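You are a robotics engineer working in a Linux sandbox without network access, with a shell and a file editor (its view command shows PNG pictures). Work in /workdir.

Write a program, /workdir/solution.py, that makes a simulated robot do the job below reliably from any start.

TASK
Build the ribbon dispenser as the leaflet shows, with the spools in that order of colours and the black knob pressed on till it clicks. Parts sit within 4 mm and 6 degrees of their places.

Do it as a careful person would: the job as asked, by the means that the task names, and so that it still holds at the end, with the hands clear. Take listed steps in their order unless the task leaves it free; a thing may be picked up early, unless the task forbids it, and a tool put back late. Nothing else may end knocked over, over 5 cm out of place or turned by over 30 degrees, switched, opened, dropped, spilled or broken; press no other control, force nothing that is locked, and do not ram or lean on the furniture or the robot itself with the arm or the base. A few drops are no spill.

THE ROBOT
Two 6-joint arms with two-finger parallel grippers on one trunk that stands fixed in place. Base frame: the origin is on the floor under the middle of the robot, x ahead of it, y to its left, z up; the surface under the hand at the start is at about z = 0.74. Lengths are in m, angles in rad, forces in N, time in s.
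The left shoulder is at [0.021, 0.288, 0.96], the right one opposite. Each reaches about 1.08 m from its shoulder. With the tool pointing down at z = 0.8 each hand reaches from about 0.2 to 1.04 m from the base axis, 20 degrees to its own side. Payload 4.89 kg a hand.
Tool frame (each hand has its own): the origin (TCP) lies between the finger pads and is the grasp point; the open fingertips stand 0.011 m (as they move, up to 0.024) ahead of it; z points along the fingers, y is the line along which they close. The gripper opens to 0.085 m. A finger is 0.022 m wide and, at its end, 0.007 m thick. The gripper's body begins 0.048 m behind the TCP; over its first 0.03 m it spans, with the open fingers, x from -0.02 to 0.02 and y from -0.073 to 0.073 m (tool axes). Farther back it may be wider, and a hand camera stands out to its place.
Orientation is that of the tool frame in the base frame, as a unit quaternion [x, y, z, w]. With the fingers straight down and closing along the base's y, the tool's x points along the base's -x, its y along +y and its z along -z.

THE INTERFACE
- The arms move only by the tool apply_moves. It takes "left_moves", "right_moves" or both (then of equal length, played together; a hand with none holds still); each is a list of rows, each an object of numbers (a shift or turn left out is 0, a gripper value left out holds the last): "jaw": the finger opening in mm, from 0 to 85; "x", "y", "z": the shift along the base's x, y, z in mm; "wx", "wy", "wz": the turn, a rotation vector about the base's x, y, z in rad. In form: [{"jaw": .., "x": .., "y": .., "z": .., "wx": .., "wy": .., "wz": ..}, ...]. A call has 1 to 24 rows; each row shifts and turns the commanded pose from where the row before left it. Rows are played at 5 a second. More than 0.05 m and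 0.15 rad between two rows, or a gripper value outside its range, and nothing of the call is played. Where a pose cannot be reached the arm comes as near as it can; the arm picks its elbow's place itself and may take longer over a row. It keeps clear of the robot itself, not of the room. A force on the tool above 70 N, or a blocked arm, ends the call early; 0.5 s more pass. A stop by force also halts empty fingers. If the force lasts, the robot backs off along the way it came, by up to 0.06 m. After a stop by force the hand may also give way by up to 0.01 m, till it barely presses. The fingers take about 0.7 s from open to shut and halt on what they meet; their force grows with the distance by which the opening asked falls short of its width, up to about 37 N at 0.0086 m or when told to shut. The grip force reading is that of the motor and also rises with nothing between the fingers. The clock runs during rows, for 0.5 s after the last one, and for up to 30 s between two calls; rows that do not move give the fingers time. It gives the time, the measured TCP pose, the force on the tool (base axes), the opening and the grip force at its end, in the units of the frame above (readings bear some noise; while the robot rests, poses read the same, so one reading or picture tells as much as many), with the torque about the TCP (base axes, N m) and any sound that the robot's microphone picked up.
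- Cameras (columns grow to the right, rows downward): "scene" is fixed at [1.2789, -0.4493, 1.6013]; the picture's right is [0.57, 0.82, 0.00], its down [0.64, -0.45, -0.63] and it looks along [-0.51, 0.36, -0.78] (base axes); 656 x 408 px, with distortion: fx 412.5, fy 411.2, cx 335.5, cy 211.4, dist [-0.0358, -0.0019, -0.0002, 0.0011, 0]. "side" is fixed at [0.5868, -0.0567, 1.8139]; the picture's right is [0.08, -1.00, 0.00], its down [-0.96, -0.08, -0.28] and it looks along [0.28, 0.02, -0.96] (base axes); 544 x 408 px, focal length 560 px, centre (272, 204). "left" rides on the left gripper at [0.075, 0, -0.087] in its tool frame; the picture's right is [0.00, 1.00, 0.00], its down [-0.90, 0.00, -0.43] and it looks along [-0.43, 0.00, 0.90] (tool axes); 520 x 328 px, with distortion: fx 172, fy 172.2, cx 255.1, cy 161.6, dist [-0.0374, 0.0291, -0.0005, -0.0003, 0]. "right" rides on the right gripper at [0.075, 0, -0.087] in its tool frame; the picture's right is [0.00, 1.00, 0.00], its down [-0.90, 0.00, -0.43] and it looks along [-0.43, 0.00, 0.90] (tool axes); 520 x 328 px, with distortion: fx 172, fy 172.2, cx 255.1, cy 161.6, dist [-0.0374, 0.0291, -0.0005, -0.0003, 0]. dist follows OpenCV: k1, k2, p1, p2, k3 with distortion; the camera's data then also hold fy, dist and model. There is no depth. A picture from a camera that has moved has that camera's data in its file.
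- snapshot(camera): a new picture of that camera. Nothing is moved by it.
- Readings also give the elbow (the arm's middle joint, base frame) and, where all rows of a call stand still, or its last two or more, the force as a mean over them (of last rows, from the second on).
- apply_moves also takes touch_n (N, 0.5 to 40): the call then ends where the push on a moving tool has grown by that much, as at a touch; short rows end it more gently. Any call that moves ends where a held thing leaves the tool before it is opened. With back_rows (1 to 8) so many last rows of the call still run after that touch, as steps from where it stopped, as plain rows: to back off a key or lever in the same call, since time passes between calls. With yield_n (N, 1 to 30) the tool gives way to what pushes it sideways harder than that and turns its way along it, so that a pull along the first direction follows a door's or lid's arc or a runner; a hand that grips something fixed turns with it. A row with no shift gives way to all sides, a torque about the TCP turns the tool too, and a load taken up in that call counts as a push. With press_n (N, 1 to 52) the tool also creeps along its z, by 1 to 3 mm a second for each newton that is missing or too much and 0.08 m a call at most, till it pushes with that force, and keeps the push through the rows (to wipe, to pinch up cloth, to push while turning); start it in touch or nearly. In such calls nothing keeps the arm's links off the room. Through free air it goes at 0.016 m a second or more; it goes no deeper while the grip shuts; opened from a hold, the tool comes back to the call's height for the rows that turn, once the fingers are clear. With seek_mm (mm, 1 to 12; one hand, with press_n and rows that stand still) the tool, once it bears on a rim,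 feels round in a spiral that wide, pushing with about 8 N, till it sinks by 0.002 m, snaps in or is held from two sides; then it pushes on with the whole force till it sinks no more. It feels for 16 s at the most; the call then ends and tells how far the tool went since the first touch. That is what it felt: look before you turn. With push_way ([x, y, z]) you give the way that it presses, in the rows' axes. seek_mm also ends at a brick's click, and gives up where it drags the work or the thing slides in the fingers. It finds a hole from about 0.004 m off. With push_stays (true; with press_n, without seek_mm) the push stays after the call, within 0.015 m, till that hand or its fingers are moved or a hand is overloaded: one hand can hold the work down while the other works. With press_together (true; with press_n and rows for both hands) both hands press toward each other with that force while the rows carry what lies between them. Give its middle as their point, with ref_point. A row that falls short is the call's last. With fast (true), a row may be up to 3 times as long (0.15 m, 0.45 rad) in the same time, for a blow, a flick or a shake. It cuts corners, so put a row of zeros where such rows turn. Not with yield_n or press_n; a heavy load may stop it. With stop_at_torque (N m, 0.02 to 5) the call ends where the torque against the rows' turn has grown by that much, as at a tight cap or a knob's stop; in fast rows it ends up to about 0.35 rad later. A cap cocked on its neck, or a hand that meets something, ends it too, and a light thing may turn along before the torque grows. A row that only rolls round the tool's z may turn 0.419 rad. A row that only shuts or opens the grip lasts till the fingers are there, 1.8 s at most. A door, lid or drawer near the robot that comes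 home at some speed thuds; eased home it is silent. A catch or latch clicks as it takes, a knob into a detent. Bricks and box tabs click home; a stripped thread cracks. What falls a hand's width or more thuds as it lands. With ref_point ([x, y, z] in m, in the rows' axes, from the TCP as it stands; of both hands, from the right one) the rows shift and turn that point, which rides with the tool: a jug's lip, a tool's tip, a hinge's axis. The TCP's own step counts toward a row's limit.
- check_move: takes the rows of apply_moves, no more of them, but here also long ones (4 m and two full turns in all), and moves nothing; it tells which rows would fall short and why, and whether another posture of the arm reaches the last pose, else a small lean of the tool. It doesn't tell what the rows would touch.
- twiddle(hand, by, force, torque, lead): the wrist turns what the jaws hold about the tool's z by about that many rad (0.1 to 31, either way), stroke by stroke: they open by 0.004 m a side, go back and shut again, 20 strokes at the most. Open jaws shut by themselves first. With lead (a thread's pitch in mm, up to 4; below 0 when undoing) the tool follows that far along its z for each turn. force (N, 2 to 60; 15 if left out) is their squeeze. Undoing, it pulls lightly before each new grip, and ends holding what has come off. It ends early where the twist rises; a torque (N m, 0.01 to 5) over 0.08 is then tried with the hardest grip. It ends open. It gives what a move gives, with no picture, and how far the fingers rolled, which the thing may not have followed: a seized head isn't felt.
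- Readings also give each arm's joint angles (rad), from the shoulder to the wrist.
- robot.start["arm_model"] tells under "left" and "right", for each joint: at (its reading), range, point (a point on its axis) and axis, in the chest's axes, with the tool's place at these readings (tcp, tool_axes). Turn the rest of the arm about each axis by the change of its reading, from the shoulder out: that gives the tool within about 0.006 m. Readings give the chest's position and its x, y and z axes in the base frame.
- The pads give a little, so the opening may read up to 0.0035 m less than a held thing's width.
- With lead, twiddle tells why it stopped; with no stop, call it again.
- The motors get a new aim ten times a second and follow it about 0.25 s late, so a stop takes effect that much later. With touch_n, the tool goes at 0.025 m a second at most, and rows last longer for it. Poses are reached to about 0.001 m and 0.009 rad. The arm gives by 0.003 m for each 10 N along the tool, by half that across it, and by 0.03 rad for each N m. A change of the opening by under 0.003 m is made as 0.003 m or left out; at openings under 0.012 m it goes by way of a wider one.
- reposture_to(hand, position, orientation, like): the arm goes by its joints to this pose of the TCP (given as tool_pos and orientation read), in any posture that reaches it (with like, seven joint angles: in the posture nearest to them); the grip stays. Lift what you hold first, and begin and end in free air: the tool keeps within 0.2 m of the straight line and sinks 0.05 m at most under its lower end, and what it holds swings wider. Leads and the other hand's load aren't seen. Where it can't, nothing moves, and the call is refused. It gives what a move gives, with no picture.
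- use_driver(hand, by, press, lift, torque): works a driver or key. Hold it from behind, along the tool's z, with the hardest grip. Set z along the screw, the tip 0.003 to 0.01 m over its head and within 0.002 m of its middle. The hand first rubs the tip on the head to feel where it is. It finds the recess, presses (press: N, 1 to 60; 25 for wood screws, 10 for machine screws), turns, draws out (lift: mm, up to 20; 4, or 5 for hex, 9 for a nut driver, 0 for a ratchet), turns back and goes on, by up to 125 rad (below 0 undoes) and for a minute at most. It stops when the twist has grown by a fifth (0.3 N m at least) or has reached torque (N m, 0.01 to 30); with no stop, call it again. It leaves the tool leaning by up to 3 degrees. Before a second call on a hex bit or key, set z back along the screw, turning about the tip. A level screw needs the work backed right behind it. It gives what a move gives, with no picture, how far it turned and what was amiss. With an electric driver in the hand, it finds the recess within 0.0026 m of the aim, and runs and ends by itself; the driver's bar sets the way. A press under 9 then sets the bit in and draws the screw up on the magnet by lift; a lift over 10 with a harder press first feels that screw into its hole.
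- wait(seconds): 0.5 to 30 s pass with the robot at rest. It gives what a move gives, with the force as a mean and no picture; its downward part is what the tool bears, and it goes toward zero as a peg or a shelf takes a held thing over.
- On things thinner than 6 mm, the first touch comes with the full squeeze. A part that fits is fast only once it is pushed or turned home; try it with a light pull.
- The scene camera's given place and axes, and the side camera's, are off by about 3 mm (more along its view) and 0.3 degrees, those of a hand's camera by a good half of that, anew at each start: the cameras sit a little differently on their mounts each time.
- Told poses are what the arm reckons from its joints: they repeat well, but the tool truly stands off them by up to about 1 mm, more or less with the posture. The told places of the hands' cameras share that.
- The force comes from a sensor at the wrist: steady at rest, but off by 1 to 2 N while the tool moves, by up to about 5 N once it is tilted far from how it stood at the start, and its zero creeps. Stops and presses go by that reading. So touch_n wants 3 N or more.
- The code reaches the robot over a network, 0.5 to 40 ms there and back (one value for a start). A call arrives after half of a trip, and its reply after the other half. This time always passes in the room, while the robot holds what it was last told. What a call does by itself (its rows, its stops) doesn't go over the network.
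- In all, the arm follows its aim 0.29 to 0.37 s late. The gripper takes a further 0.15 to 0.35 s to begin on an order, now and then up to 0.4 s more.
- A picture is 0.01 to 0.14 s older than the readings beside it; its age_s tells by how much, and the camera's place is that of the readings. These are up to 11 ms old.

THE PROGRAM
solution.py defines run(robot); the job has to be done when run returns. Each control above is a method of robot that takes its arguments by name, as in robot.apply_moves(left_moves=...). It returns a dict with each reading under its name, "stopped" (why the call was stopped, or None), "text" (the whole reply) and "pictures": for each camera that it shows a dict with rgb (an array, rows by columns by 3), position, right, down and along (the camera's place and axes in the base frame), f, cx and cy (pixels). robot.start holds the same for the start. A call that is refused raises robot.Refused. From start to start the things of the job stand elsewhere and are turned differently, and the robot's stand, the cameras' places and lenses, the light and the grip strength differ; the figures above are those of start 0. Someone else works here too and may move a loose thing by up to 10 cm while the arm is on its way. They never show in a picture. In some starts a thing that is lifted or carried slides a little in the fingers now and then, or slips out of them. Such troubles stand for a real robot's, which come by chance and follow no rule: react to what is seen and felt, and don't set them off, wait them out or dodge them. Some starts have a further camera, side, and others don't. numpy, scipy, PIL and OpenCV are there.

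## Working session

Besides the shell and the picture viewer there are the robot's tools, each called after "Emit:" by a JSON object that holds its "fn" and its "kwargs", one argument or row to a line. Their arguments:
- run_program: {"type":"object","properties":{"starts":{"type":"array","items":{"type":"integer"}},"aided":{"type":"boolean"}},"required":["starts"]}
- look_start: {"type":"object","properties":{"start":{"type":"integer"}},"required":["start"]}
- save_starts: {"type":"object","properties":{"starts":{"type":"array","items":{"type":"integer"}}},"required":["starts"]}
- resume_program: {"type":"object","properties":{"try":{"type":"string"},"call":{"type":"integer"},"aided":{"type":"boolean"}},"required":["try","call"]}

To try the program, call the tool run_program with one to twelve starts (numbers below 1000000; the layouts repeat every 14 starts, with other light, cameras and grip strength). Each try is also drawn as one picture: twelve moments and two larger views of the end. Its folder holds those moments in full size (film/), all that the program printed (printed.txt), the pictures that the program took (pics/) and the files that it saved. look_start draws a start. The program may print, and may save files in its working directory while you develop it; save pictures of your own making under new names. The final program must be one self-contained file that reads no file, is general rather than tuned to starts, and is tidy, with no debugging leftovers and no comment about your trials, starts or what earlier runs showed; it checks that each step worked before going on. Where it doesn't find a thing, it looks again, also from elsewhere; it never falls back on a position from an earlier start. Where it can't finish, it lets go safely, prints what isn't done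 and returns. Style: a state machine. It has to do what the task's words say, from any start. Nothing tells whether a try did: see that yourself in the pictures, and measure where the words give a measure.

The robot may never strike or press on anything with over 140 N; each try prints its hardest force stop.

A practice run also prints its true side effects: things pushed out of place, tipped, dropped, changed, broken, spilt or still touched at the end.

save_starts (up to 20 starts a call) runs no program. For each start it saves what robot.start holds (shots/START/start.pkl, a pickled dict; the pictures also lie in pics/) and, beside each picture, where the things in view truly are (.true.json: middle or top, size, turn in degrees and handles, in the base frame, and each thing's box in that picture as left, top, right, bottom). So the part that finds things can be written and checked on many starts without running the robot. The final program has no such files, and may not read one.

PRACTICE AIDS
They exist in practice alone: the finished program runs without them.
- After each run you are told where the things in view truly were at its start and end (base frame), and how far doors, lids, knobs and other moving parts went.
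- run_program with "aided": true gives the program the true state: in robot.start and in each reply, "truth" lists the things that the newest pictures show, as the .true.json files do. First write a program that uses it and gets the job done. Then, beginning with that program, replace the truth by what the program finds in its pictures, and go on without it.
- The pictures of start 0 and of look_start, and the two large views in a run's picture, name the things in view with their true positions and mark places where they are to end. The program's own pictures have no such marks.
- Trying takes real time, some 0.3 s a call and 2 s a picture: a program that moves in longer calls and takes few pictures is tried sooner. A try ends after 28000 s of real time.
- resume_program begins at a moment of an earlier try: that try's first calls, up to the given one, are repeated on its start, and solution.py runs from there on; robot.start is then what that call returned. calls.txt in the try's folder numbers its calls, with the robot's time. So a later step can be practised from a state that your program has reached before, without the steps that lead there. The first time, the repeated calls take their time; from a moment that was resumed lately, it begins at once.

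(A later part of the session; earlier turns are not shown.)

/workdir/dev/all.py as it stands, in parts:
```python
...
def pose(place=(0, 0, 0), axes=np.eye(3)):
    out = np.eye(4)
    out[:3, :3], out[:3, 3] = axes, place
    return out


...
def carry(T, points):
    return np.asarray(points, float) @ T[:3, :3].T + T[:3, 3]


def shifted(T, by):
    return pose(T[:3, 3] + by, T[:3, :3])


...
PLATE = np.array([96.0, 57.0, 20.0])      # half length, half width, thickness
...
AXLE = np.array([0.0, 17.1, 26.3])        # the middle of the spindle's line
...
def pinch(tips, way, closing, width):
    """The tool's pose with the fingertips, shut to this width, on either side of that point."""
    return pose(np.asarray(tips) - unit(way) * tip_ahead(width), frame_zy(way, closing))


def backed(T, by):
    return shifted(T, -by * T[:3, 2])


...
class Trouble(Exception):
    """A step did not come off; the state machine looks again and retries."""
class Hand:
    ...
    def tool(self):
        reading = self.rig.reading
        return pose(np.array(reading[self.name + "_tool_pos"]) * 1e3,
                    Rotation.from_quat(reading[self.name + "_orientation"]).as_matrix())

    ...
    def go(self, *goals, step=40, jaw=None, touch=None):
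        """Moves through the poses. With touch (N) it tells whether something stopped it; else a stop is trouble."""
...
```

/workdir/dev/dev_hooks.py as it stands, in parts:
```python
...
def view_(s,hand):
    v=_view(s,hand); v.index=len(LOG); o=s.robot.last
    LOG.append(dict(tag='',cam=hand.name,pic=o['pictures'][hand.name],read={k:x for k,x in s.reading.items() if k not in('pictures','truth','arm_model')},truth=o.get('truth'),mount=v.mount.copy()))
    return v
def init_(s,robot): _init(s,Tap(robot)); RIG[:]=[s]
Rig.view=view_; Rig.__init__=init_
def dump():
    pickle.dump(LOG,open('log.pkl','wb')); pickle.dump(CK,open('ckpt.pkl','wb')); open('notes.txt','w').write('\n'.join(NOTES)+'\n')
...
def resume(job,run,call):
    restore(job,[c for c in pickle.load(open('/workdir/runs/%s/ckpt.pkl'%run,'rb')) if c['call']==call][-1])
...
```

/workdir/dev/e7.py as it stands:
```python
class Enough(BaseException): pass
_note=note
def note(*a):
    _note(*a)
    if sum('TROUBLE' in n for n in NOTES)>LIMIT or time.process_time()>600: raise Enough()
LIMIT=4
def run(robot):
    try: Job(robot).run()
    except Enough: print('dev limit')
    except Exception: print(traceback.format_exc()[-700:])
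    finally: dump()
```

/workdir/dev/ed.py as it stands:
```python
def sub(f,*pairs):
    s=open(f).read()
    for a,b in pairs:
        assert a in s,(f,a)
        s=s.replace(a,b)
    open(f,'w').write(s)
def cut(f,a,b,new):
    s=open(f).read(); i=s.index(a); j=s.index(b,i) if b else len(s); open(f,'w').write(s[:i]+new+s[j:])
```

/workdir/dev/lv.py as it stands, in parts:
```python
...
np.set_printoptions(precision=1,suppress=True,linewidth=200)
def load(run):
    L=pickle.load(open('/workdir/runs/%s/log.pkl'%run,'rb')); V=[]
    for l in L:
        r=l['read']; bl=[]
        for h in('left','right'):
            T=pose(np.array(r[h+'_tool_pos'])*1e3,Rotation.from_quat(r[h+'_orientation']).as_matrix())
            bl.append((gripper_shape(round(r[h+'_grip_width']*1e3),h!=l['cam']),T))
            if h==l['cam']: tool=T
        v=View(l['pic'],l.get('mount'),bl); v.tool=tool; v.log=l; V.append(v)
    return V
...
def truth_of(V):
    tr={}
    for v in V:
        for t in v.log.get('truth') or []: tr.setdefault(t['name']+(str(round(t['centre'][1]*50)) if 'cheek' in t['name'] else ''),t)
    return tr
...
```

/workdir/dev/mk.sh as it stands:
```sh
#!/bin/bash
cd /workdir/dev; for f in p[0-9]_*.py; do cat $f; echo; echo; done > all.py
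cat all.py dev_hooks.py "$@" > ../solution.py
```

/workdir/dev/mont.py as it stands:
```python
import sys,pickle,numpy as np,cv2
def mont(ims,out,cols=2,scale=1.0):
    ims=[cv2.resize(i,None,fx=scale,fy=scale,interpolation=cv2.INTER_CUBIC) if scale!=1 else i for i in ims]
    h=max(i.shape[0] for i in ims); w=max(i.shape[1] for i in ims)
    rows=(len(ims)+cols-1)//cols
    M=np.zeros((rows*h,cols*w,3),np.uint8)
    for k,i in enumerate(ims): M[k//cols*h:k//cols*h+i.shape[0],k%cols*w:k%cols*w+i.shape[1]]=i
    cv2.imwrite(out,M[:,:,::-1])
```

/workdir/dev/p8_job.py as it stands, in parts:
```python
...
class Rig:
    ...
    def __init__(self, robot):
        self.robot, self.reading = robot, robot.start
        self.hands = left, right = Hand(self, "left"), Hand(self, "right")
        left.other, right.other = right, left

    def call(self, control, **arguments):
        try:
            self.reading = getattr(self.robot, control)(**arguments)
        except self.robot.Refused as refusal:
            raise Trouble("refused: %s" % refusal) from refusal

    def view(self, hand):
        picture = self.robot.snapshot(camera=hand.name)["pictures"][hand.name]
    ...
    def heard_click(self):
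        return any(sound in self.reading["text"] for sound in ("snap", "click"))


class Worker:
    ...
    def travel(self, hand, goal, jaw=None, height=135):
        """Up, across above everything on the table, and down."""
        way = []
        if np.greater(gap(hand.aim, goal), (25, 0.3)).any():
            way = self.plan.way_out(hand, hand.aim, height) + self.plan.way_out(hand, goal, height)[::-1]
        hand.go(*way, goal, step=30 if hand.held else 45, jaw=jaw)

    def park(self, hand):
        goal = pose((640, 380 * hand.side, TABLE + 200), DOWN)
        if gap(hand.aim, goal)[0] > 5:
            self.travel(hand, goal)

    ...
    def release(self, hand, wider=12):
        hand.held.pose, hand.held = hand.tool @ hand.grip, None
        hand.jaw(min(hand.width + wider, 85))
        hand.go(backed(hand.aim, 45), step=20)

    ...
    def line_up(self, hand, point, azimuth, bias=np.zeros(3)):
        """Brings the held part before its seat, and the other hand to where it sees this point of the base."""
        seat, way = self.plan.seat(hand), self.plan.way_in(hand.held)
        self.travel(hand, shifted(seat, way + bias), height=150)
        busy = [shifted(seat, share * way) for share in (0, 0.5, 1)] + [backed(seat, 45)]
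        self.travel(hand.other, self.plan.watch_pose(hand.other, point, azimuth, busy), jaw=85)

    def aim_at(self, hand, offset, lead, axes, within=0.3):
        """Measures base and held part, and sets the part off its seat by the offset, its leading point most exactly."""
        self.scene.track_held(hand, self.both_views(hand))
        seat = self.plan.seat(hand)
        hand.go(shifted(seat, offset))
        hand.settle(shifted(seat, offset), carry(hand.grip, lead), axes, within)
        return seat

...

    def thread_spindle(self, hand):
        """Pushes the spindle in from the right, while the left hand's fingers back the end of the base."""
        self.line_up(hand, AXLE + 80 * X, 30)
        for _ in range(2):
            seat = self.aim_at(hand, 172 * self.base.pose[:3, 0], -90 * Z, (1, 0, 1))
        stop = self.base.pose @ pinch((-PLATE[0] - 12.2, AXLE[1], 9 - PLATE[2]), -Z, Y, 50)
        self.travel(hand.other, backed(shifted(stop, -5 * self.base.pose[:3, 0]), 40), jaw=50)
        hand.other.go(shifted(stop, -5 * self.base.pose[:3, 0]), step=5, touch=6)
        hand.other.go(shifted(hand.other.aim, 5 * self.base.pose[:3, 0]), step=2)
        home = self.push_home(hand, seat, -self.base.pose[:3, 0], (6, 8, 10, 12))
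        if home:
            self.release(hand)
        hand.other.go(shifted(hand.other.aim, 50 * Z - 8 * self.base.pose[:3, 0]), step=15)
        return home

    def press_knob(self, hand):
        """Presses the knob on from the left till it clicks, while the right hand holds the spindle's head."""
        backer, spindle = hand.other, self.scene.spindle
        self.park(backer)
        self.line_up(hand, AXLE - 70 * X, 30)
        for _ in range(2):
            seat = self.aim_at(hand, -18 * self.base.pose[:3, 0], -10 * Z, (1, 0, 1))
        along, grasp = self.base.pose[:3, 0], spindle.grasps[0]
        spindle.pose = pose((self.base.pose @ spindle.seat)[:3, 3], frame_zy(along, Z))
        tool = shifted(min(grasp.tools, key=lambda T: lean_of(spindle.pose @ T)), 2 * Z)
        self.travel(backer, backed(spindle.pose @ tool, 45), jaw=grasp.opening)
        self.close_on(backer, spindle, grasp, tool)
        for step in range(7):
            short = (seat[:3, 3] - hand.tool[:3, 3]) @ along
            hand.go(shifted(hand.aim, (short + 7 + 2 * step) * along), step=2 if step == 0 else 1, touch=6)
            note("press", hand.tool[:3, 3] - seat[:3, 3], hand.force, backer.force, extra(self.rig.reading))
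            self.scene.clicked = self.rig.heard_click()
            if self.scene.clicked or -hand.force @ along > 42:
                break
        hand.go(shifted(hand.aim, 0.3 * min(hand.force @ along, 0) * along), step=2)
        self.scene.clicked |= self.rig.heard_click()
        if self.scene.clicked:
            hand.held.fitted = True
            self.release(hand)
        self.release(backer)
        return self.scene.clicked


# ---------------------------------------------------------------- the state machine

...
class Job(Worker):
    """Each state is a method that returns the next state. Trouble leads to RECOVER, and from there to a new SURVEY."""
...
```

```bash
cd /workdir/dev && ./py - <<'E'
from ed import *
cut('p8_job.py','    def press_knob','# ---------------------------------------------------------------- the state machine','''    def press_knob(self, hand):
        """Presses the knob on from the left till it clicks, while the right hand's fingers back the spindle's head."""
        self.park(hand.other)
        self.line_up(hand, AXLE - 70 * X, 30)
        for _ in range(2):
            seat = self.aim_at(hand, -18 * self.base.pose[:3, 0], -10 * Z, (1, 0, 1))
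        along = self.base.pose[:3, 0]
        self.back_up(hand.other, AXLE + (90, 0, -7), 0)
        self.rig.sounds = ""
        hand.go(shifted(hand.aim, 20 * along), step=2, touch=8)
        for _ in range(18):
            note("press", hand.tool[:3, 3] - seat[:3, 3], hand.force, hand.other.force, self.rig.sounds)
            if self.rig.heard_click() or -hand.force @ along > 42:
                break
            hand.go(shifted(hand.aim, 1.5 * along))
        hand.go(shifted(hand.aim, 0.3 * min(hand.force @ along, 0) * along), step=2)
        self.scene.clicked = hand.held.fitted = self.rig.heard_click()
        self.back_off(hand.other)
        if self.scene.clicked:
            self.release(hand)
        return self.scene.clicked


''')
cut('p8_job.py','        stop = self.base.pose @ pinch','        home = self.push_home','''        self.back_up(hand.other, (-PLATE[0] - 1.2, AXLE[1], 9 - PLATE[2]), 50)
''')
sub('p8_job.py',('''        hand.other.go(shifted(hand.other.aim, 50 * Z - 8 * self.base.pose[:3, 0]), step=15)
''','''        self.back_off(hand.other)
'''),
('''    def thread_spindle(self, hand):''','''    def back_up(self, hand, point, width):
        """Sets the sides of the upright fingers against the dispenser's end, their tips at this point of the base."""
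        away = -hand.side * self.base.pose[:3, 0]
        stop = pinch(carry(self.base.pose, point) + 16 * away, -Z, self.base.pose[:3, 1], width)
        self.travel(hand, backed(stop, 45), jaw=width)
        if hand.go(stop, step=5, touch=6):
            raise Trouble("the %s hand met something beside the dispenser" % hand.name)
        hand.go(shifted(hand.aim, -5 * away), step=2)

    def back_off(self, hand):
        aside = shifted(hand.aim, -8 * hand.side * self.base.pose[:3, 0])
        hand.go(aside, shifted(aside, 50 * Z), step=15)

    def thread_spindle(self, hand):'''),
('''        self.robot, self.reading = robot, robot.start
''','''        self.robot, self.reading, self.sounds = robot, robot.start, ""
'''),
('''            raise Trouble("refused: %s" % refusal) from refusal
''','''            raise Trouble("refused: %s" % refusal) from refusal
        self.sounds += "".join(line for line in self.reading["text"].splitlines() if line.startswith("heard"))
'''),
('sound in self.reading["text"] for','sound in self.sounds for'))
E
./mk.sh e7.py; cat > mkck.py <<'E'
from lv import *
V=load('010_start3'); tr=truth_of(V[:12])
def fit(name,upto):
    return [T for v in V[:upto] for n,T,c in v.log.get('fits',[]) if name in n][-1]
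print([ (n) for v in V[:30] for n,T,c in v.log.get('fits',[]) if 'leaf' in n])
th=[dict(pose=[T for n,T,c in V[126].log['fits'] if n=='base'][0]),dict(pose=fit('leaflet',40))]+[dict(fitted=True)]*2+[dict(fitted=True,colour=np.array([k,1.])) for k in range(5)]+[dict(pose=fit(n,131)) for n in('spindle','knob','bar')]
print([t['pose'][:3,3] for t in th if 'pose' in t])
m={v.log['cam']:v.mount for v in V[:128]}
c=dict(call=401,state='SURVEY',part=9,hand=None,calibrated=True,clicked=False,free=None,things=th,hands=[dict(mount=m['left'],held=None),dict(mount=m['right'],held=None,wall=-678.)])
pickle.dump([c],open('/workdir/runs/010_start3/ckpt.pkl','wb'))
E
./py mkck.py
cat > e8.py <<'E'
exec(open('/workdir/dev/e7.py').read())
RUN,CALL='010_start3',401
def run(robot):
    try:
        job=Job(robot); resume(job,RUN,CALL); job.run()
    except Enough: print('dev limit')
    except Exception: print(traceback.format_exc()[-700:])
    finally: dump()
E
./mk.sh e8.py; (timeout 1500 top -b -d 20 -n 60 | grep --line-buffered -A4 "PID USER" > /tmp/top.log &)
```

```text
['  found leaflet', 'confirm leaflet']
[array([765.3, -99. , 759.4]), array([979.1,  -9.9, 743. ]), array([ 757.3, -380.3,  760.7]), array([ 984.1, -450.7,  750.2]), array([ 703.9, -390.2,  760.7])]
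```

Emit:
{"fn": "resume_program", "kwargs": {
  "try": "010_start3",
  "call": 401,
  "aided": true
}}

```text
start 3: the program ran to its end; ended at 874 s after 235 calls; force stops 0; side effects: none; picture: runs/011_start3/film.png
truly, at the start (base frame, m): dispenser base middle [0.837, -0.081, 0.755], turned 156.0 degrees; purple satin spool middle [0.76, 0.245, 0.757], turned -90.0 degrees; teal satin spool middle [0.822, 0.061, 0.755], turned 13.0 degrees; yellow satin spool middle [0.844, 0.287, 0.757], turned -90.0 degrees; pink satin spool middle [0.711, 0.101, 0.756], turned 125.0 degrees; red satin spool middle [0.844, 0.203, 0.757], turned -90.0 degrees; beech cheek middle [0.823, -0.288, 0.777], turned -80.0 degrees; beech cheek middle [0.834, -0.347, 0.777], turned -80.0 degrees; spindle middle [0.757, -0.381, 0.76], turned 10.0 degrees; brass guide bar middle [0.704, -0.39, 0.76], turned -170.0 degrees; end knob middle [0.984, -0.451, 0.75], turned -69.0 degrees; frame board middle [0.789, -0.38, 0.749], turned -80.0 degrees; spool board middle [0.802, 0.203, 0.743], turned -90.0 degrees
truly, at the end (base frame, m): dispenser base middle [0.766, -0.102, 0.755], turned -91.0 degrees; purple satin spool middle [0.783, -0.05, 0.786], turned -1.0 degrees; teal satin spool middle [0.782, -0.076, 0.786], turned -1.0 degrees; yellow satin spool middle [0.782, -0.102, 0.785], turned -1.0 degrees; pink satin spool middle [0.782, -0.128, 0.785], turned -1.0 degrees; red satin spool middle [0.782, -0.154, 0.785], turned 179.0 degrees; beech cheek middle [0.767, -0.032, 0.777], turned -91.0 degrees; beech cheek middle [0.766, -0.172, 0.777], turned -91.0 degrees; spindle middle [0.783, -0.104, 0.785], turned 0.0 degrees; brass guide bar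 middle [0.736, -0.102, 0.778], turned -1.0 degrees; end knob middle [0.783, -0.016, 0.785], turned 0.0 degrees; frame board middle [0.789, -0.38, 0.749], turned -80.0 degrees; spool board middle [0.802, 0.203, 0.743], turned -90.0 degrees
584/3 TROUBLE right hand: the spindle has slipped out
626/9 TROUBLE right hand: the spindle has slipped out
The ribbon dispenser is built.
```

```bash
cd /workdir/runs; grep -v "settle\|base s0" 011_start3/notes.txt | cut -c1-170 | grep -v "confirm\|found" | head -90; grep -v "PID\|^--" /tmp/top.log | awk '$9>5' | head -12
```

```text
541/1 == START spindle #401
541/1 == SURVEY spindle #401
559/3 == NEXT spindle #417
559/3 == INSPECT spindle #417
568/3 == TAKE spindle #423
568/3 choose fit right cost 20
573/3 spindle s0.89 w0.75 n176 at [ 757.1 -380.4  759.9] v10 d [-0.4 -0.1 -0.1] [0.5 0.1 0. ]
574/3 spindle s0.88 w0.67 n332 at [ 757.3 -380.3  759.8] v11 d [ 0.2  0.1 -0.1] [-0.1 -0.  -0. ]
580/3 closed spindle 23.2 [-0.1  0.2  0.4] [-0.2 -0.1  0.3] lean 1
581/3 == FIT spindle #432
581/3    ! ['heard: thud', 'stopped in row 10 (right hand): the held thing left the tool; the commanded pose is now the measured one']
584/3 TROUBLE right hand: the spindle has slipped out
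584/3 == RECOVER spindle #433
588/3 == SURVEY spindle #435
602/8 == NEXT spindle #450
602/8 == INSPECT spindle #450
613/9 == TAKE spindle #456
613/9 choose fit right cost 23
616/9 spindle s0.89 w0.87 n218 at [ 780.6 -310.3  754.5] v22 d [-0.1  1.2 -0.1] [ 2.1  0.  -0. ]
617/9 spindle s0.86 w0.75 n420 at [ 780.6 -310.2  754.5] v23 d [-0.   0.2 -0. ] [-0.2 -0.  -0.1]
623/9 closed spindle 23.2 [ 0.  -0.1  0.5] [-0.2 -0.4 -0.2] lean 1
624/9 == FIT spindle #465
624/9    ! ['stopped in row 6 (right hand): the held thing left the tool; the commanded pose is now the measured one']
626/9 TROUBLE right hand: the spindle has slipped out
626/9 == RECOVER spindle #466
629/9 == SURVEY spindle #467
643/15 == NEXT spindle #482
643/15 == INSPECT spindle #482
656/15 == TAKE spindle #488
656/15 choose fit right cost 22
658/15 spindle s0.92 w0.91 n226 at [ 781.2 -314.1  754.3] v34 d [-0.2  1.4 -0.1] [ 1.6 -0.  -0.1]
660/15 spindle s0.87 w0.73 n425 at [ 781.4 -313.6  754.2] v35 d [ 0.1  0.5 -0.1] [ 0.3 -0.  -0.1]
666/15 closed spindle 23.2 [-0.1 -0.1  0.8] [-0.2  0.3 -0. ] lean 0
668/15 == FIT spindle #498
673/16 held spindle s0.71 w0.64 n262 at [ 780.3 -276.8  787.3] v37 d [ 0.4  0.6 -0.8] [-2.4  0.  -0.5]
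680/17 held spindle s0.67 w0.52 n250 at [ 781.1 -270.2  786.2] v39 d [-0.  -0.3 -0.1] [-0.  0.  0.]
703/17 push 6 -3.7 [-1.9  3.7  0.6] [ 0.8 -2.7  1.3]
707/17 == CHECK spindle #526
707/20 == NEXT spindle #528
707/20 == INSPECT knob #528
725/21 == TAKE knob #535
725/22 choose lay down right cost 110
731/22 knob s0.90 w0.86 n167 at [ 984.  -450.8  750.3] v45 d [-0.  -0.3  0. ] [ 0.4  0.4 -0.2]
732/22 knob s0.89 w0.85 n324 at [ 984.1 -450.6  750.5] v46 d [0.1 0.2 0.2] [ 0.2 -0.1 -0.1]
738/22 closed knob 24.8 [-0.2 -0.5  1.6] [1.1 0.3 0.5] lean 10
739/22 == LAY_DOWN knob #544
750/22 == INSPECT knob #549
757/23 == TAKE knob #555
757/23 choose fit left cost 50
765/24 knob s0.91 w0.86 n166 at [872.8 -95.9 750.2] v50 d [-0.9  0.1 -0.1] [ 0.3 -0.2 -0.1]
767/24 knob s0.92 w0.87 n328 at [872.9 -96.  749.9] v51 d [ 0.1 -0.1 -0.3] [ 0.2 -0.5  0.3]
771/24 closed knob 24.4 [ 0.  -0.6  1.1] [-0.5  0.5 -0.4] lean 24
772/24 == FIT knob #564
780/26 held knob s0.72 w0.62 n204 at [781.8  16.4 781.8] v53 d [-0.7  0.7 -2.3] [ 0.4 -0.4 -0.4]
788/28 held knob s0.67 w0.56 n184 at [783.    4.9 784. ] v55 d [ 0.1 -0.5 -0.7] [ 0.4 -0.5 -0.6]
803/28 press [-0.1 -0.2  0.2] [-1.7  6.7  0.5] [ 0.  -4.8  0.4] 
804/28 press [ 0.3 -0.8  0.4] [-1.7  7.6  0.6] [ 0.1 -6.2  0.3] 
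805/28 press [ 0.2 -1.8  0.7] [-1.7 10.2  0.4] [ 0.1 -8.1  0.4] 
806/28 press [ 0.4 -2.2  0.4] [-2.4 12.3  0.1] [ 0.  -9.   0.5] 
806/28 press [ 1.1 -2.8  0.6] [-1.9 15.2  0.4] [  0.1 -10.4   0.4] 
807/28 press [ 1.1 -3.2  0.8] [-1.7 16.1  0.1] [ -0.1 -12.    0.4] 
808/28 press [ 1.3 -4.1  0.6] [-2.4 18.6  2. ] [  0.1 -12.5   0.4] 
808/28    ! ['heard: snap']
809/28 press [ 1.1 -5.3  0.6] [-1.7 18.9  2. ] [ -0.1 -14.    0.3] heard: snap
815/28 == CHECK knob #594
815/29 == NEXT knob #596
815/29 == INSPECT guide bar #596
827/29 == TAKE guide bar #603
827/30 choose fit right cost 19
832/30 guide bar s0.92 w0.90 n244 at [ 704.2 -390.2  760. ] v61 d [ 0.   0.1 -0. ] [-0.2 -0.  -0. ]
834/30 guide bar s0.92 w0.86 n484 at [ 704.  -390.3  760. ] v62 d [-0.1 -0.1 -0. ] [-0.2 -0.   0. ]
839/30 closed guide bar 11.6 [-0.1  0.   0.9] [-0.1 -0.3 -0. ] lean 0
840/30 == FIT guide bar #612
850/31 held guide bar s0.74 w0.69 n259 at [ 734.5 -104.6  809.2] v64 d [ 0.5  0.2 -1. ] [-0.3 -0.1 -0.2]
857/32 held guide bar s0.72 w0.59 n233 at [ 736.1 -101.   796.8] v66 d [-0.5  0.2  0.1] [0.1 0.1 0.2]
861/32 over [-0.  -0.1 20.1] [-4.7  0.5 -0.3]
864/32 push 8 -0.1 [ 0.5 -0.  -0.1] [ 0.1 -1.   2. ]
866/32 == CHECK guide bar #631
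866/33 == NEXT guide bar #633
866/33 == FINISH guide bar #633
 3716 agent     20   0  543280 119876  58112 S   9.4   2.9   0:03.20 python3.13
 3716 agent     20   0  612640 190180  59420 S  25.3   4.7   0:08.39 python3.13
 3716 agent     20   0  615748 193876  59420 S  29.5   4.8   0:14.85 python3.13
 3716 agent     20   0  615748 193880  59420 S   7.1   4.8   0:16.27 python3.13
 3716 agent     20   0  615748 193880  59420 S   5.3   4.8   0:17.34 python3.13
 3716 agent     20   0  588724 166844  59420 R  21.0   4.1   0:21.57 python3.13
 3716 agent     20   0  589748 167872  59420 S   8.0   4.1   0:23.57 python3.13
 3716 agent     20   0  589748 167880  59420 S  19.6   4.1   0:27.58 python3.13
 3716 agent     20   0  589748 167888  59420 S   7.8   4.1   0:29.23 python3.13
 3716 agent     20   0  589748 167888  59420 S   7.7   4.1   0:31.35 python3.13
 3716 agent     20   0  591748 169760  59420 S   8.0   4.2   0:32.96 python3.13
```

View /workdir/runs/011_start3/film.png

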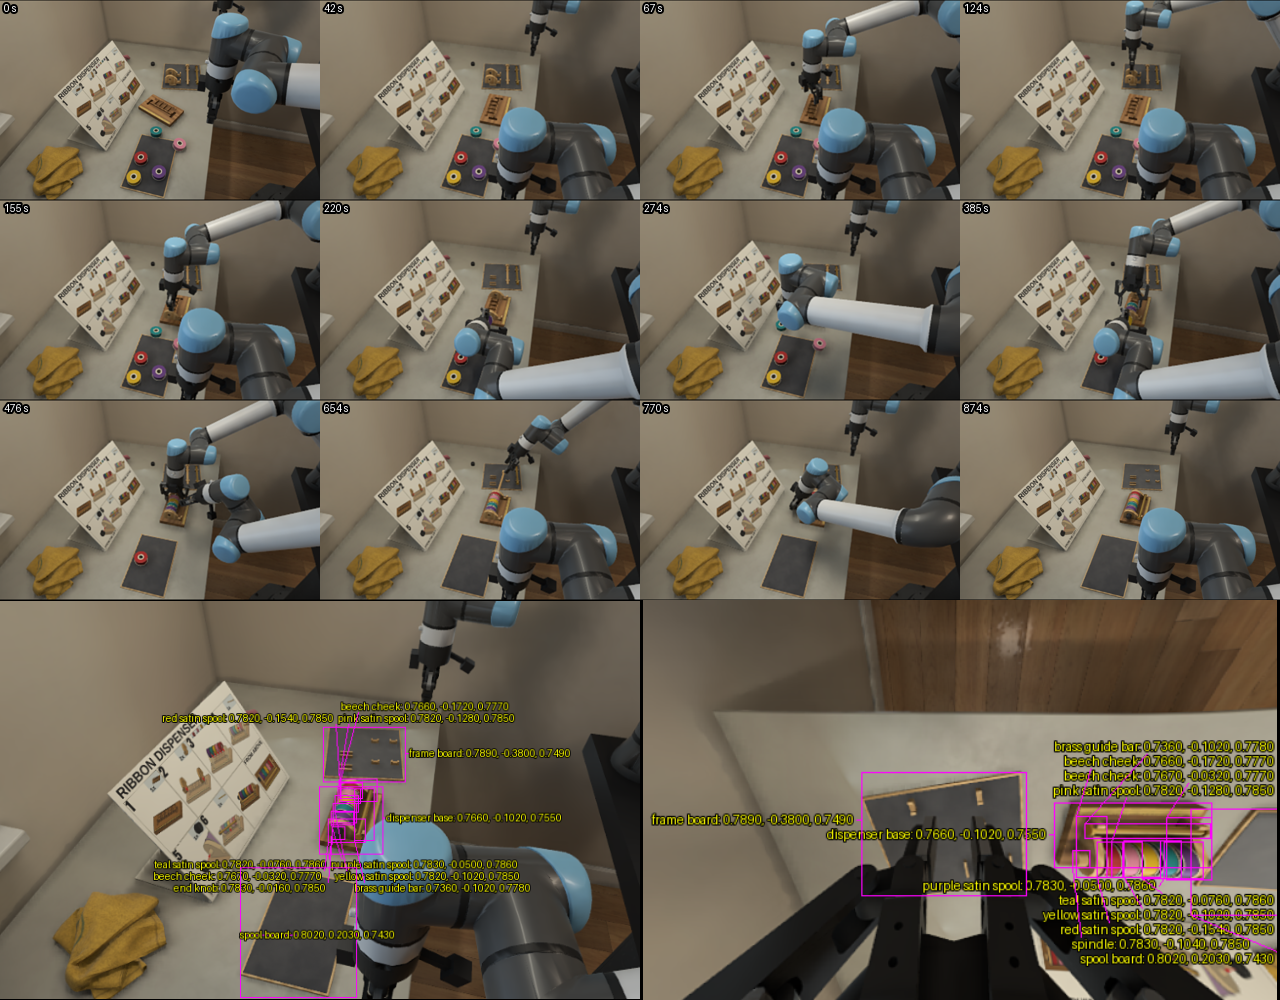

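```bash
cd /workdir/dev && ls ../runs/011_start3/pics | sed -n '1,14p' | tr '\n' ' '; head -c 600 ../runs/011_start3/pics/$(ls ../runs/011_start3/pics | sed -n 11p); grep snapshot ../runs/011_start3/calls.txt | sed -n '128,136p'; free -m; df -h /workdir | tail -1; du -sh ../runs
```

```text
444_left.json 444_left.png 447_left.json 447_left.png 449_left.json 449_left.png 451_left.json 451_left.png 454_right.json 454_right.png 456_right.json 456_right.png 458_right.json 458_right.png {"position": [0.8094, -0.4788, 1.0093], "right": [-0.0047, 1.0, -0.0011], "down": [0.799, 0.0043, 0.6013], "along": [0.6013, 0.0019, -0.799], "f": 172.0, "cx": 255.1, "cy": 161.6, "fy": 172.2, "dist": [-0.0374, 0.0291, -0.0005, -0.0003, 0], "model": "radial", "age_s": 0.021}401 540.7 s snapshot
404 546.8 s snapshot
406 548.4 s snapshot
408 550.1 s snapshot
411 554.1 s snapshot
413 555.6 s snapshot
415 557.8 s snapshot
417 559.1 s snapshot
419 563.1 s snapshot
               total        used        free      shared  buff/cache   available
Mem:            3984         299        3744          13         130        3685
Swap:              0           0           0
/dev/vda        252G  3.1G   79G   4% /
1.7G	../runs
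```

```bash
cd /workdir/dev && ./py - <<'E'
from ed import *
sub('dev_hooks.py',("pic=o['pictures'][hand.name],","pic={k:x for k,x in o['pictures'][hand.name].items() if k!='rgb'},"),
("    return v\n","    with open('rgb.bin','ab') as f: f.write(v.rgb.tobytes())\n    return v\n"))
sub('lv.py',("    for l in L:\n","    for k,l in enumerate(L):\n        if only is not None and k not in only: V.append(None); continue\n        if 'rgb' not in l['pic']: l['pic']['rgb']=np.memmap('/workdir/runs/%s/rgb.bin'%run,np.uint8,'r').reshape(-1,328,520,3)[k]\n"),("def load(run):","def load(run,only=None):"),
("    for v in V:\n        for t in v.log","    for v in filter(None,V):\n        for t in v.log"))
sub('p8_job.py',("""        hand.go(shifted(hand.aim, 0.3 * min(hand.force @ along, 0) * along), step=2)
""","""        hand.go(shifted(hand.aim, min((seat - hand.aim)[:3, 3] @ along, 0) * along), step=2)
"""))
E
./mk.sh e7.py
```

```text
(no output)
```

Emit:
{"fn": "run_program", "kwargs": {
  "starts": [14,15,16,18,19,20,21,22,23,24],
  "aided": true
}}

```text
start 14: the program ran to its end; ended at 830 s after 521 calls; force stops 0; side effects: none; picture: runs/012_start14/film.png
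truly, at the start (base frame, m): dispenser base middle [0.86, -0.036, 0.755], turned -37.0 degrees; purple satin spool middle [0.796, 0.323, 0.757], turned -57.0 degrees; teal satin spool middle [0.852, 0.141, 0.757], turned -79.0 degrees; yellow satin spool middle [0.888, 0.361, 0.757], turned 167.0 degrees; pink satin spool middle [0.76, 0.208, 0.755], turned 63.0 degrees; red satin spool middle [0.909, 0.23, 0.757], turned -5.0 degrees; beech cheek middle [0.915, -0.232, 0.777], turned -90.0 degrees; beech cheek middle [0.915, -0.292, 0.777], turned -90.0 degrees; spindle middle [0.834, -0.312, 0.76], turned 0.0 degrees; brass guide bar middle [0.78, -0.312, 0.76], turned 180.0 degrees; end knob middle [0.965, -0.426, 0.756], turned 131.0 degrees; spool board middle [0.852, 0.253, 0.743], turned -90.0 degrees
truly, at the end (base frame, m): dispenser base middle [0.77, -0.127, 0.755], turned -91.0 degrees; purple satin spool middle [0.787, -0.075, 0.794], turned -163.0 degrees; teal satin spool middle [0.786, -0.098, 0.793], turned 8.0 degrees; yellow satin spool middle [0.885, 0.055, 0.767], turned -3.0 degrees; pink satin spool middle [0.883, 0.032, 0.768], turned 138.0 degrees; red satin spool middle [0.881, 0.011, 0.773], turned -13.0 degrees; beech cheek middle [0.773, -0.056, 0.778], turned -91.0 degrees; beech cheek middle [0.864, -0.009, 0.771], turned -95.0 degrees; spindle middle [0.88, -0.008, 0.779], turned 43.0 degrees; brass guide bar middle [0.783, -0.34, 0.76], turned -179.0 degrees; end knob middle [0.97, -0.449, 0.756], turned 132.0 degrees; spool board middle [0.852, 0.253, 0.743], turned -90.0 degrees; frame board middle [0.868, -0.343, 0.749], turned -89.0 degrees; leaflet middle [1.153, -0.032, 0.873], turned -72.0 degrees
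516/94 TROUBLE the spool 5 is not where it was
719/124 TROUBLE the spindle does not go into its place
760/146 TROUBLE the base is not to be seen
798/162 TROUBLE the base is not to be seen
830/177 TROUBLE the base is not to be seen
dev limit

start 15: the program ran to its end; ended at 838 s after 571 calls; force stops 0; side effects: none; picture: runs/012_start15/film.png
truly, at the start (base frame, m): dispenser base middle [0.85, -0.004, 0.755], turned -123.0 degrees; purple satin spool middle [0.759, 0.358, 0.757], turned -90.0 degrees; teal satin spool middle [0.788, 0.177, 0.755], turned -164.0 degrees; yellow satin spool middle [0.88, 0.397, 0.757], turned -86.0 degrees; pink satin spool middle [0.758, 0.274, 0.757], turned -90.0 degrees; red satin spool middle [0.889, 0.254, 0.756], turned 125.0 degrees; beech cheek middle [0.849, -0.172, 0.777], turned -88.0 degrees; beech cheek middle [0.85, -0.232, 0.777], turned -88.0 degrees; spindle middle [0.77, -0.255, 0.76], turned 2.0 degrees; brass guide bar middle [0.716, -0.256, 0.76], turned -178.0 degrees; end knob middle [0.981, -0.303, 0.75], turned -173.0 degrees; spool board middle [0.801, 0.315, 0.743], turned -90.0 degrees; frame board middle [0.801, -0.259, 0.749], turned -88.0 degrees
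truly, at the end (base frame, m): dispenser base middle [0.766, -0.004, 0.755], turned -91.0 degrees; purple satin spool middle [0.783, 0.048, 0.786], turned -1.0 degrees; teal satin spool middle [0.784, 0.022, 0.785], turned 179.0 degrees; yellow satin spool middle [0.784, -0.004, 0.786], turned 179.0 degrees; pink satin spool middle [0.782, -0.03, 0.785], turned -1.0 degrees; red satin spool middle [0.782, -0.056, 0.785], turned -1.0 degrees; beech cheek middle [0.768, 0.066, 0.777], turned -91.0 degrees; beech cheek middle [0.766, -0.074, 0.777], turned -91.0 degrees; spindle middle [0.783, -0.004, 0.785], turned -1.0 degrees; brass guide bar middle [0.737, -0.003, 0.778], turned -1.0 degrees; end knob middle [0.784, 0.083, 0.785], turned -1.0 degrees; spool board middle [0.801, 0.315, 0.743], turned -90.0 degrees; frame board middle [0.802, -0.259, 0.749], turned -89.0 degrees
289/67 TROUBLE the spool 2 is not where it was
The ribbon dispenser is built.

start 16: the program ran to its end; ended at 654 s after 427 calls; force stops 0; side effects: none; picture: runs/012_start16/film.png
truly, at the start (base frame, m): dispenser base middle [0.803, -0.048, 0.755], turned -87.0 degrees; purple satin spool middle [0.775, 0.291, 0.757], turned -80.0 degrees; teal satin spool middle [0.787, 0.099, 0.754], turned -75.0 degrees; yellow satin spool middle [0.788, 0.364, 0.757], turned 16.0 degrees; pink satin spool middle [0.87, 0.104, 0.751], turned 121.0 degrees; red satin spool middle [0.918, 0.257, 0.755], turned 153.0 degrees; beech cheek middle [0.857, -0.232, 0.777], turned -90.0 degrees; beech cheek middle [0.857, -0.292, 0.777], turned -90.0 degrees; spindle middle [0.776, -0.312, 0.76], turned 0.0 degrees; brass guide bar middle [0.722, -0.312, 0.76], turned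 -180.0 degrees; end knob middle [0.661, -0.294, 0.75], turned 62.0 degrees; frame board middle [0.807, -0.317, 0.749], turned -90.0 degrees; spool board middle [0.824, 0.257, 0.743], turned -80.0 degrees
truly, at the end (base frame, m): dispenser base middle [0.865, -0.139, 0.755], turned 123.0 degrees; purple satin spool middle [0.879, -0.192, 0.785], turned -147.0 degrees; teal satin spool middle [0.865, -0.17, 0.785], turned -147.0 degrees; yellow satin spool middle [0.851, -0.148, 0.785], turned 33.0 degrees; pink satin spool middle [0.837, -0.126, 0.785], turned 31.0 degrees; red satin spool middle [0.815, -0.092, 0.786], turned 7.0 degrees; beech cheek middle [0.902, -0.199, 0.777], turned 123.0 degrees; beech cheek middle [0.808, -0.031, 0.757], turned -57.0 degrees; spindle middle [0.723, -0.355, 0.76], turned 3.0 degrees; brass guide bar middle [0.669, -0.358, 0.76], turned -177.0 degrees; end knob middle [0.629, -0.301, 0.75], turned 31.0 degrees; frame board middle [0.754, -0.36, 0.749], turned -87.0 degrees; spool board middle [0.823, 0.249, 0.743], turned -80.0 degrees; leaflet middle [1.108, -0.002, 0.873], turned -95.0 degrees
18/6 TROUBLE the leaflet is not to be seen
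584/87 TROUBLE the base is not where it was
607/98 TROUBLE the base is not to be seen
634/101 TROUBLE the base is not to be seen
654/106 TROUBLE the base is not to be seen
dev limit

start 18: the program ran to its end; ended at 860 s after 574 calls; force stops 0; side effects: none; picture: runs/012_start18/film.png
truly, at the start (base frame, m): dispenser base middle [0.824, -0.044, 0.755], turned 18.0 degrees; purple satin spool middle [0.773, 0.291, 0.757], turned -93.0 degrees; teal satin spool middle [0.845, 0.148, 0.757], turned 97.0 degrees; yellow satin spool middle [0.828, 0.36, 0.757], turned 15.0 degrees; pink satin spool middle [0.723, 0.177, 0.757], turned -179.0 degrees; red satin spool middle [0.919, 0.265, 0.754], turned -60.0 degrees; beech cheek middle [0.844, -0.237, 0.777], turned -100.0 degrees; beech cheek middle [0.834, -0.296, 0.777], turned -100.0 degrees; spindle middle [0.751, -0.302, 0.76], turned -10.0 degrees; brass guide bar middle [0.697, -0.292, 0.76], turned 170.0 degrees; end knob middle [0.866, -0.352, 0.756], turned -134.0 degrees; frame board middle [0.78, -0.312, 0.749], turned -100.0 degrees
truly, at the end (base frame, m): dispenser base middle [0.776, -0.115, 0.755], turned -93.0 degrees; purple satin spool middle [0.795, -0.063, 0.786], turned 2.0 degrees; teal satin spool middle [0.784, -0.088, 0.794], turned -136.0 degrees; yellow satin spool middle [0.784, -0.113, 0.793], turned 177.0 degrees; pink satin spool middle [0.787, -0.14, 0.794], turned 0.0 degrees; red satin spool middle [0.789, -0.165, 0.796], turned 174.0 degrees; beech cheek middle [0.78, -0.045, 0.778], turned -93.0 degrees; beech cheek middle [0.774, -0.184, 0.79], turned -87.0 degrees; spindle middle [0.79, -0.183, 0.798], turned 17.0 degrees; brass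 guide bar middle [0.698, -0.321, 0.76], turned 173.0 degrees; end knob middle [0.813, -0.375, 0.756], turned -130.0 degrees; spool board middle [0.812, 0.247, 0.743], turned -93.0 degrees; frame board middle [0.781, -0.336, 0.749], turned -96.0 degrees; leaflet middle [1.076, 0.056, 0.873], turned -92.0 degrees
654/94 TROUBLE the spindle does not go into its place
782/129 TROUBLE the base is not where it was
813/134 TROUBLE the base is not to be seen
834/142 TROUBLE the base is not to be seen
860/149 TROUBLE the base is not to be seen
dev limit

start 19: the program ran to its end; ended at 739 s after 471 calls; force stops 0; side effects: none; picture: runs/012_start19/film.png
truly, at the start (base frame, m): dispenser base middle [0.838, 0.03, 0.755], turned -107.0 degrees; purple satin spool middle [0.804, 0.399, 0.757], turned -67.0 degrees; teal satin spool middle [0.894, 0.219, 0.757], turned -90.0 degrees; yellow satin spool middle [0.901, 0.379, 0.757], turned 8.0 degrees; pink satin spool middle [0.777, 0.187, 0.757], turned 3.0 degrees; red satin spool middle [0.983, 0.296, 0.751], turned -11.0 degrees; beech cheek middle [0.884, -0.177, 0.777], turned -91.0 degrees; beech cheek middle [0.883, -0.237, 0.777], turned -91.0 degrees; spindle middle [0.802, -0.255, 0.76], turned -1.0 degrees; brass guide bar middle [0.748, -0.254, 0.76], turned 179.0 degrees; end knob middle [1.025, -0.294, 0.75], turned -156.0 degrees; frame board middle [0.833, -0.261, 0.749], turned -91.0 degrees; spool board middle [0.852, 0.303, 0.743], turned -90.0 degrees
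truly, at the end (base frame, m): dispenser base middle [0.801, -0.101, 0.755], turned 91.0 degrees; purple satin spool middle [0.785, -0.153, 0.785], turned 1.0 degrees; teal satin spool middle [0.785, -0.127, 0.785], turned -179.0 degrees; yellow satin spool middle [0.784, -0.101, 0.785], turned 1.0 degrees; pink satin spool middle [0.784, -0.076, 0.785], turned -179.0 degrees; red satin spool middle [0.779, -0.059, 0.819], turned 12.0 degrees; beech cheek middle [0.801, -0.171, 0.777], turned 91.0 degrees; beech cheek middle [0.799, -0.031, 0.778], turned 90.0 degrees; spindle middle [0.777, -0.317, 0.76], turned -2.0 degrees; brass guide bar middle [0.723, -0.314, 0.76], turned 178.0 degrees; end knob middle [1.025, -0.294, 0.75], turned -156.0 degrees; spool board middle [0.852, 0.303, 0.743], turned -90.0 degrees; frame board middle [0.808, -0.324, 0.749], turned -92.0 degrees; leaflet middle [1.119, 0.001, 0.873], turned -84.0 degrees
624/81 TROUBLE the base is not where it was
653/95 TROUBLE the base is not to be seen
683/104 TROUBLE the base is not to be seen
711/114 TROUBLE the base is not to be seen
738/128 TROUBLE the base is not to be seen
dev limit

start 20: the program ran to its end; ended at 728 s after 468 calls; force stops 0; side effects: none; picture: runs/012_start20/film.png
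truly, at the start (base frame, m): dispenser base middle [0.887, -0.028, 0.755], turned -30.0 degrees; purple satin spool middle [0.815, 0.358, 0.757], turned -118.0 degrees; teal satin spool middle [0.896, 0.151, 0.754], turned -92.0 degrees; yellow satin spool middle [0.899, 0.379, 0.757], turned -87.0 degrees; pink satin spool middle [0.8, 0.145, 0.754], turned 27.0 degrees; red satin spool middle [0.952, 0.299, 0.755], turned 167.0 degrees; beech cheek middle [0.913, -0.189, 0.777], turned -87.0 degrees; beech cheek middle [0.916, -0.249, 0.777], turned -87.0 degrees; spindle middle [0.836, -0.273, 0.76], turned 3.0 degrees; brass guide bar middle [0.782, -0.275, 0.76], turned -177.0 degrees; end knob middle [0.72, -0.26, 0.75], turned 65.0 degrees; frame board middle [0.867, -0.276, 0.749], turned -87.0 degrees; spool board middle [0.86, 0.293, 0.743], turned -87.0 degrees
truly, at the end (base frame, m): dispenser base middle [0.854, -0.097, 0.755], turned 123.0 degrees; purple satin spool middle [0.868, -0.151, 0.785], turned -147.0 degrees; teal satin spool middle [0.853, -0.128, 0.785], turned -147.0 degrees; yellow satin spool middle [0.839, -0.106, 0.785], turned 33.0 degrees; pink satin spool middle [0.826, -0.084, 0.786], turned 34.0 degrees; red satin spool middle [0.762, -0.157, 0.751], turned -28.0 degrees; beech cheek middle [0.812, -0.035, 0.785], turned 123.0 degrees; beech cheek middle [0.891, -0.156, 0.777], turned 123.0 degrees; spindle middle [0.819, -0.323, 0.76], turned 2.0 degrees; brass guide bar middle [0.765, -0.325, 0.76], turned -178.0 degrees; end knob middle [0.72, -0.26, 0.75], turned 65.0 degrees; spool board middle [0.86, 0.293, 0.743], turned -87.0 degrees; frame board middle [0.85, -0.331, 0.749], turned -88.0 degrees
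519/69 TROUBLE the spool 5 is not where it was
644/84 TROUBLE the base is not where it was
667/101 TROUBLE the base is not to be seen
700/111 TROUBLE the base is not to be seen
728/123 TROUBLE the base is not to be seen
dev limit

start 21: the program ran to its end; ended at 852 s after 572 calls; force stops 0; side effects: none; picture: runs/012_start21/film.png
truly, at the start (base frame, m): dispenser base middle [0.86, -0.017, 0.755], turned -180.0 degrees; purple satin spool middle [0.798, 0.339, 0.757], turned -127.0 degrees; teal satin spool middle [0.911, 0.21, 0.757], turned 75.0 degrees; yellow satin spool middle [0.877, 0.367, 0.757], turned -102.0 degrees; pink satin spool middle [0.78, 0.225, 0.757], turned -163.0 degrees; red satin spool middle [0.985, 0.272, 0.751], turned 178.0 degrees; beech cheek middle [0.907, -0.182, 0.777], turned -90.0 degrees; beech cheek middle [0.907, -0.242, 0.777], turned -90.0 degrees; spindle middle [0.826, -0.262, 0.76], turned 0.0 degrees; brass guide bar middle [0.772, -0.262, 0.76], turned -180.0 degrees; end knob middle [0.977, -0.322, 0.753], turned -160.0 degrees; spool board middle [0.852, 0.303, 0.743], turned -90.0 degrees; frame board middle [0.857, -0.267, 0.749], turned -90.0 degrees
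truly, at the end (base frame, m): dispenser base middle [0.765, 0.002, 0.755], turned -90.0 degrees; purple satin spool middle [0.783, 0.054, 0.785], turned 0.0 degrees; teal satin spool middle [0.781, 0.028, 0.786], turned 0.0 degrees; yellow satin spool middle [0.783, 0.002, 0.785], turned -1.0 degrees; pink satin spool middle [0.783, -0.024, 0.785], turned 180.0 degrees; red satin spool middle [0.781, -0.05, 0.786], turned 180.0 degrees; beech cheek middle [0.767, 0.072, 0.777], turned -90.0 degrees; beech cheek middle [0.766, -0.068, 0.777], turned -90.0 degrees; spindle middle [0.782, 0.001, 0.785], turned 0.0 degrees; brass guide bar middle [0.736, 0.002, 0.778], turned 0.0 degrees; end knob middle [0.783, 0.089, 0.785], turned 0.0 degrees; spool board middle [0.852, 0.303, 0.743], turned -90.0 degrees; frame board middle [0.858, -0.267, 0.749], turned -90.0 degrees
514/78 TROUBLE the spool 5 is not where it was
The ribbon dispenser is built.

start 22: the program ran to its end; ended at 682 s after 457 calls; force stops 0; side effects: none; picture: runs/012_start22/film.png
truly, at the start (base frame, m): dispenser base middle [0.79, 0.012, 0.755], turned -41.0 degrees; purple satin spool middle [0.76, 0.345, 0.757], turned -90.0 degrees; teal satin spool middle [0.85, 0.168, 0.755], turned -139.0 degrees; yellow satin spool middle [0.775, 0.417, 0.757], turned 10.0 degrees; pink satin spool middle [0.759, 0.237, 0.757], turned -157.0 degrees; red satin spool middle [0.873, 0.282, 0.757], turned -86.0 degrees; beech cheek middle [0.85, -0.178, 0.777], turned -91.0 degrees; beech cheek middle [0.849, -0.238, 0.777], turned -91.0 degrees; spindle middle [0.768, -0.257, 0.76], turned -1.0 degrees; brass guide bar middle [0.714, -0.256, 0.76], turned 179.0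 degrees; end knob middle [0.893, -0.358, 0.756], turned 138.0 degrees; frame board middle [0.799, -0.262, 0.749], turned -91.0 degrees; spool board middle [0.802, 0.303, 0.743], turned -90.0 degrees
truly, at the end (base frame, m): dispenser base middle [0.814, -0.095, 0.755], turned 109.0 degrees; purple satin spool middle [0.814, -0.15, 0.786], turned -161.0 degrees; teal satin spool middle [0.807, -0.125, 0.785], turned -161.0 degrees; yellow satin spool middle [0.798, -0.1, 0.785], turned 19.0 degrees; pink satin spool middle [0.789, -0.076, 0.785], turned 17.0 degrees; red satin spool middle [0.876, -0.026, 0.765], turned -64.0 degrees; beech cheek middle [0.835, -0.162, 0.777], turned 109.0 degrees; beech cheek middle [0.782, -0.006, 0.766], turned -62.0 degrees; spindle middle [0.739, -0.314, 0.76], turned -8.0 degrees; brass guide bar middle [0.685, -0.306, 0.76], turned 172.0 degrees; end knob middle [0.851, -0.431, 0.756], turned 131.0 degrees; spool board middle [0.802, 0.303, 0.743], turned -90.0 degrees; frame board middle [0.768, -0.325, 0.749], turned -98.0 degrees; leaflet middle [1.102, 0.052, 0.873], turned -99.0 degrees
572/76 TROUBLE the base is not where it was
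610/87 TROUBLE the base is not to be seen
637/91 TROUBLE the base is not to be seen
661/95 TROUBLE the base is not to be seen
682/98 TROUBLE the base is not to be seen
dev limit

start 23: the program ran to its end; ended at 752 s after 531 calls; force stops 0; side effects: none; picture: runs/012_start23/film.png
truly, at the start (base frame, m): dispenser base middle [0.905, -0.067, 0.755], turned -25.0 degrees; purple satin spool middle [0.825, 0.303, 0.757], turned 30.0 degrees; teal satin spool middle [0.818, 0.207, 0.757], turned 45.0 degrees; yellow satin spool middle [0.93, 0.368, 0.757], turned 149.0 degrees; pink satin spool middle [0.768, 0.08, 0.751], turned -169.0 degrees; red satin spool middle [0.954, 0.267, 0.754], turned -176.0 degrees; beech cheek middle [0.904, -0.234, 0.777], turned -94.0 degrees; beech cheek middle [0.899, -0.294, 0.777], turned -94.0 degrees; spindle middle [0.817, -0.308, 0.76], turned -4.0 degrees; brass guide bar middle [0.763, -0.304, 0.76], turned 176.0 degrees; end knob middle [1.042, -0.305, 0.75], turned -82.0 degrees; frame board middle [0.848, -0.315, 0.749], turned -94.0 degrees
truly, at the end (base frame, m): dispenser base middle [0.768, -0.071, 0.755], turned -90.0 degrees; purple satin spool middle [0.786, -0.018, 0.786], turned 0.0 degrees; teal satin spool middle [0.786, -0.044, 0.785], turned 0.0 degrees; yellow satin spool middle [0.786, -0.07, 0.786], turned -1.0 degrees; pink satin spool middle [0.785, -0.096, 0.786], turned 0.0 degrees; red satin spool middle [0.784, -0.123, 0.786], turned 0.0 degrees; beech cheek middle [0.77, 0.0, 0.777], turned -90.0 degrees; beech cheek middle [0.769, -0.14, 0.777], turned -90.0 degrees; spindle middle [0.785, -0.071, 0.785], turned 0.0 degrees; brass guide bar middle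 [0.739, -0.071, 0.778], turned 0.0 degrees; end knob middle [0.786, 0.017, 0.785], turned 0.0 degrees; frame board middle [0.848, -0.316, 0.749], turned -94.0 degrees; spool board middle [0.852, 0.253, 0.743], turned -90.0 degrees
The ribbon dispenser is built.

start 24: the program ran to its end; ended at 789 s after 539 calls; force stops 0; side effects: none; picture: runs/012_start24/film.png
truly, at the start (base frame, m): dispenser base middle [0.861, -0.093, 0.755], turned -124.0 degrees; purple satin spool middle [0.82, 0.303, 0.757], turned 175.0 degrees; teal satin spool middle [0.895, 0.066, 0.756], turned 8.0 degrees; yellow satin spool middle [0.898, 0.279, 0.757], turned -90.0 degrees; pink satin spool middle [0.766, 0.086, 0.756], turned -81.0 degrees; red satin spool middle [0.903, 0.179, 0.757], turned 24.0 degrees; beech cheek middle [0.907, -0.282, 0.777], turned -90.0 degrees; beech cheek middle [0.907, -0.342, 0.777], turned -90.0 degrees; spindle middle [0.826, -0.362, 0.76], turned 0.0 degrees; brass guide bar middle [0.772, -0.362, 0.76], turned -180.0 degrees; end knob middle [0.933, -0.411, 0.756], turned -51.0 degrees; frame board middle [0.857, -0.367, 0.749], turned -90.0 degrees; spool board middle [0.856, 0.195, 0.743], turned -90.0 degrees
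truly, at the end (base frame, m): dispenser base middle [0.766, -0.083, 0.755], turned -90.0 degrees; purple satin spool middle [0.784, -0.031, 0.786], turned 180.0 degrees; teal satin spool middle [0.782, -0.057, 0.786], turned 0.0 degrees; yellow satin spool middle [0.784, -0.083, 0.785], turned -1.0 degrees; pink satin spool middle [0.784, -0.108, 0.786], turned 180.0 degrees; red satin spool middle [0.784, -0.135, 0.785], turned -180.0 degrees; beech cheek middle [0.768, -0.013, 0.777], turned -90.0 degrees; beech cheek middle [0.767, -0.152, 0.777], turned -90.0 degrees; spindle middle [0.784, -0.083, 0.785], turned 0.0 degrees; brass guide bar middle [0.737, -0.083, 0.778], turned 0.0 degrees; end knob middle [0.784, 0.005, 0.785], turned 0.0 degrees; frame board middle [0.857, -0.367, 0.749], turned -90.0 degrees; spool board middle [0.856, 0.195, 0.743], turned -90.0 degrees
The ribbon dispenser is built.
```

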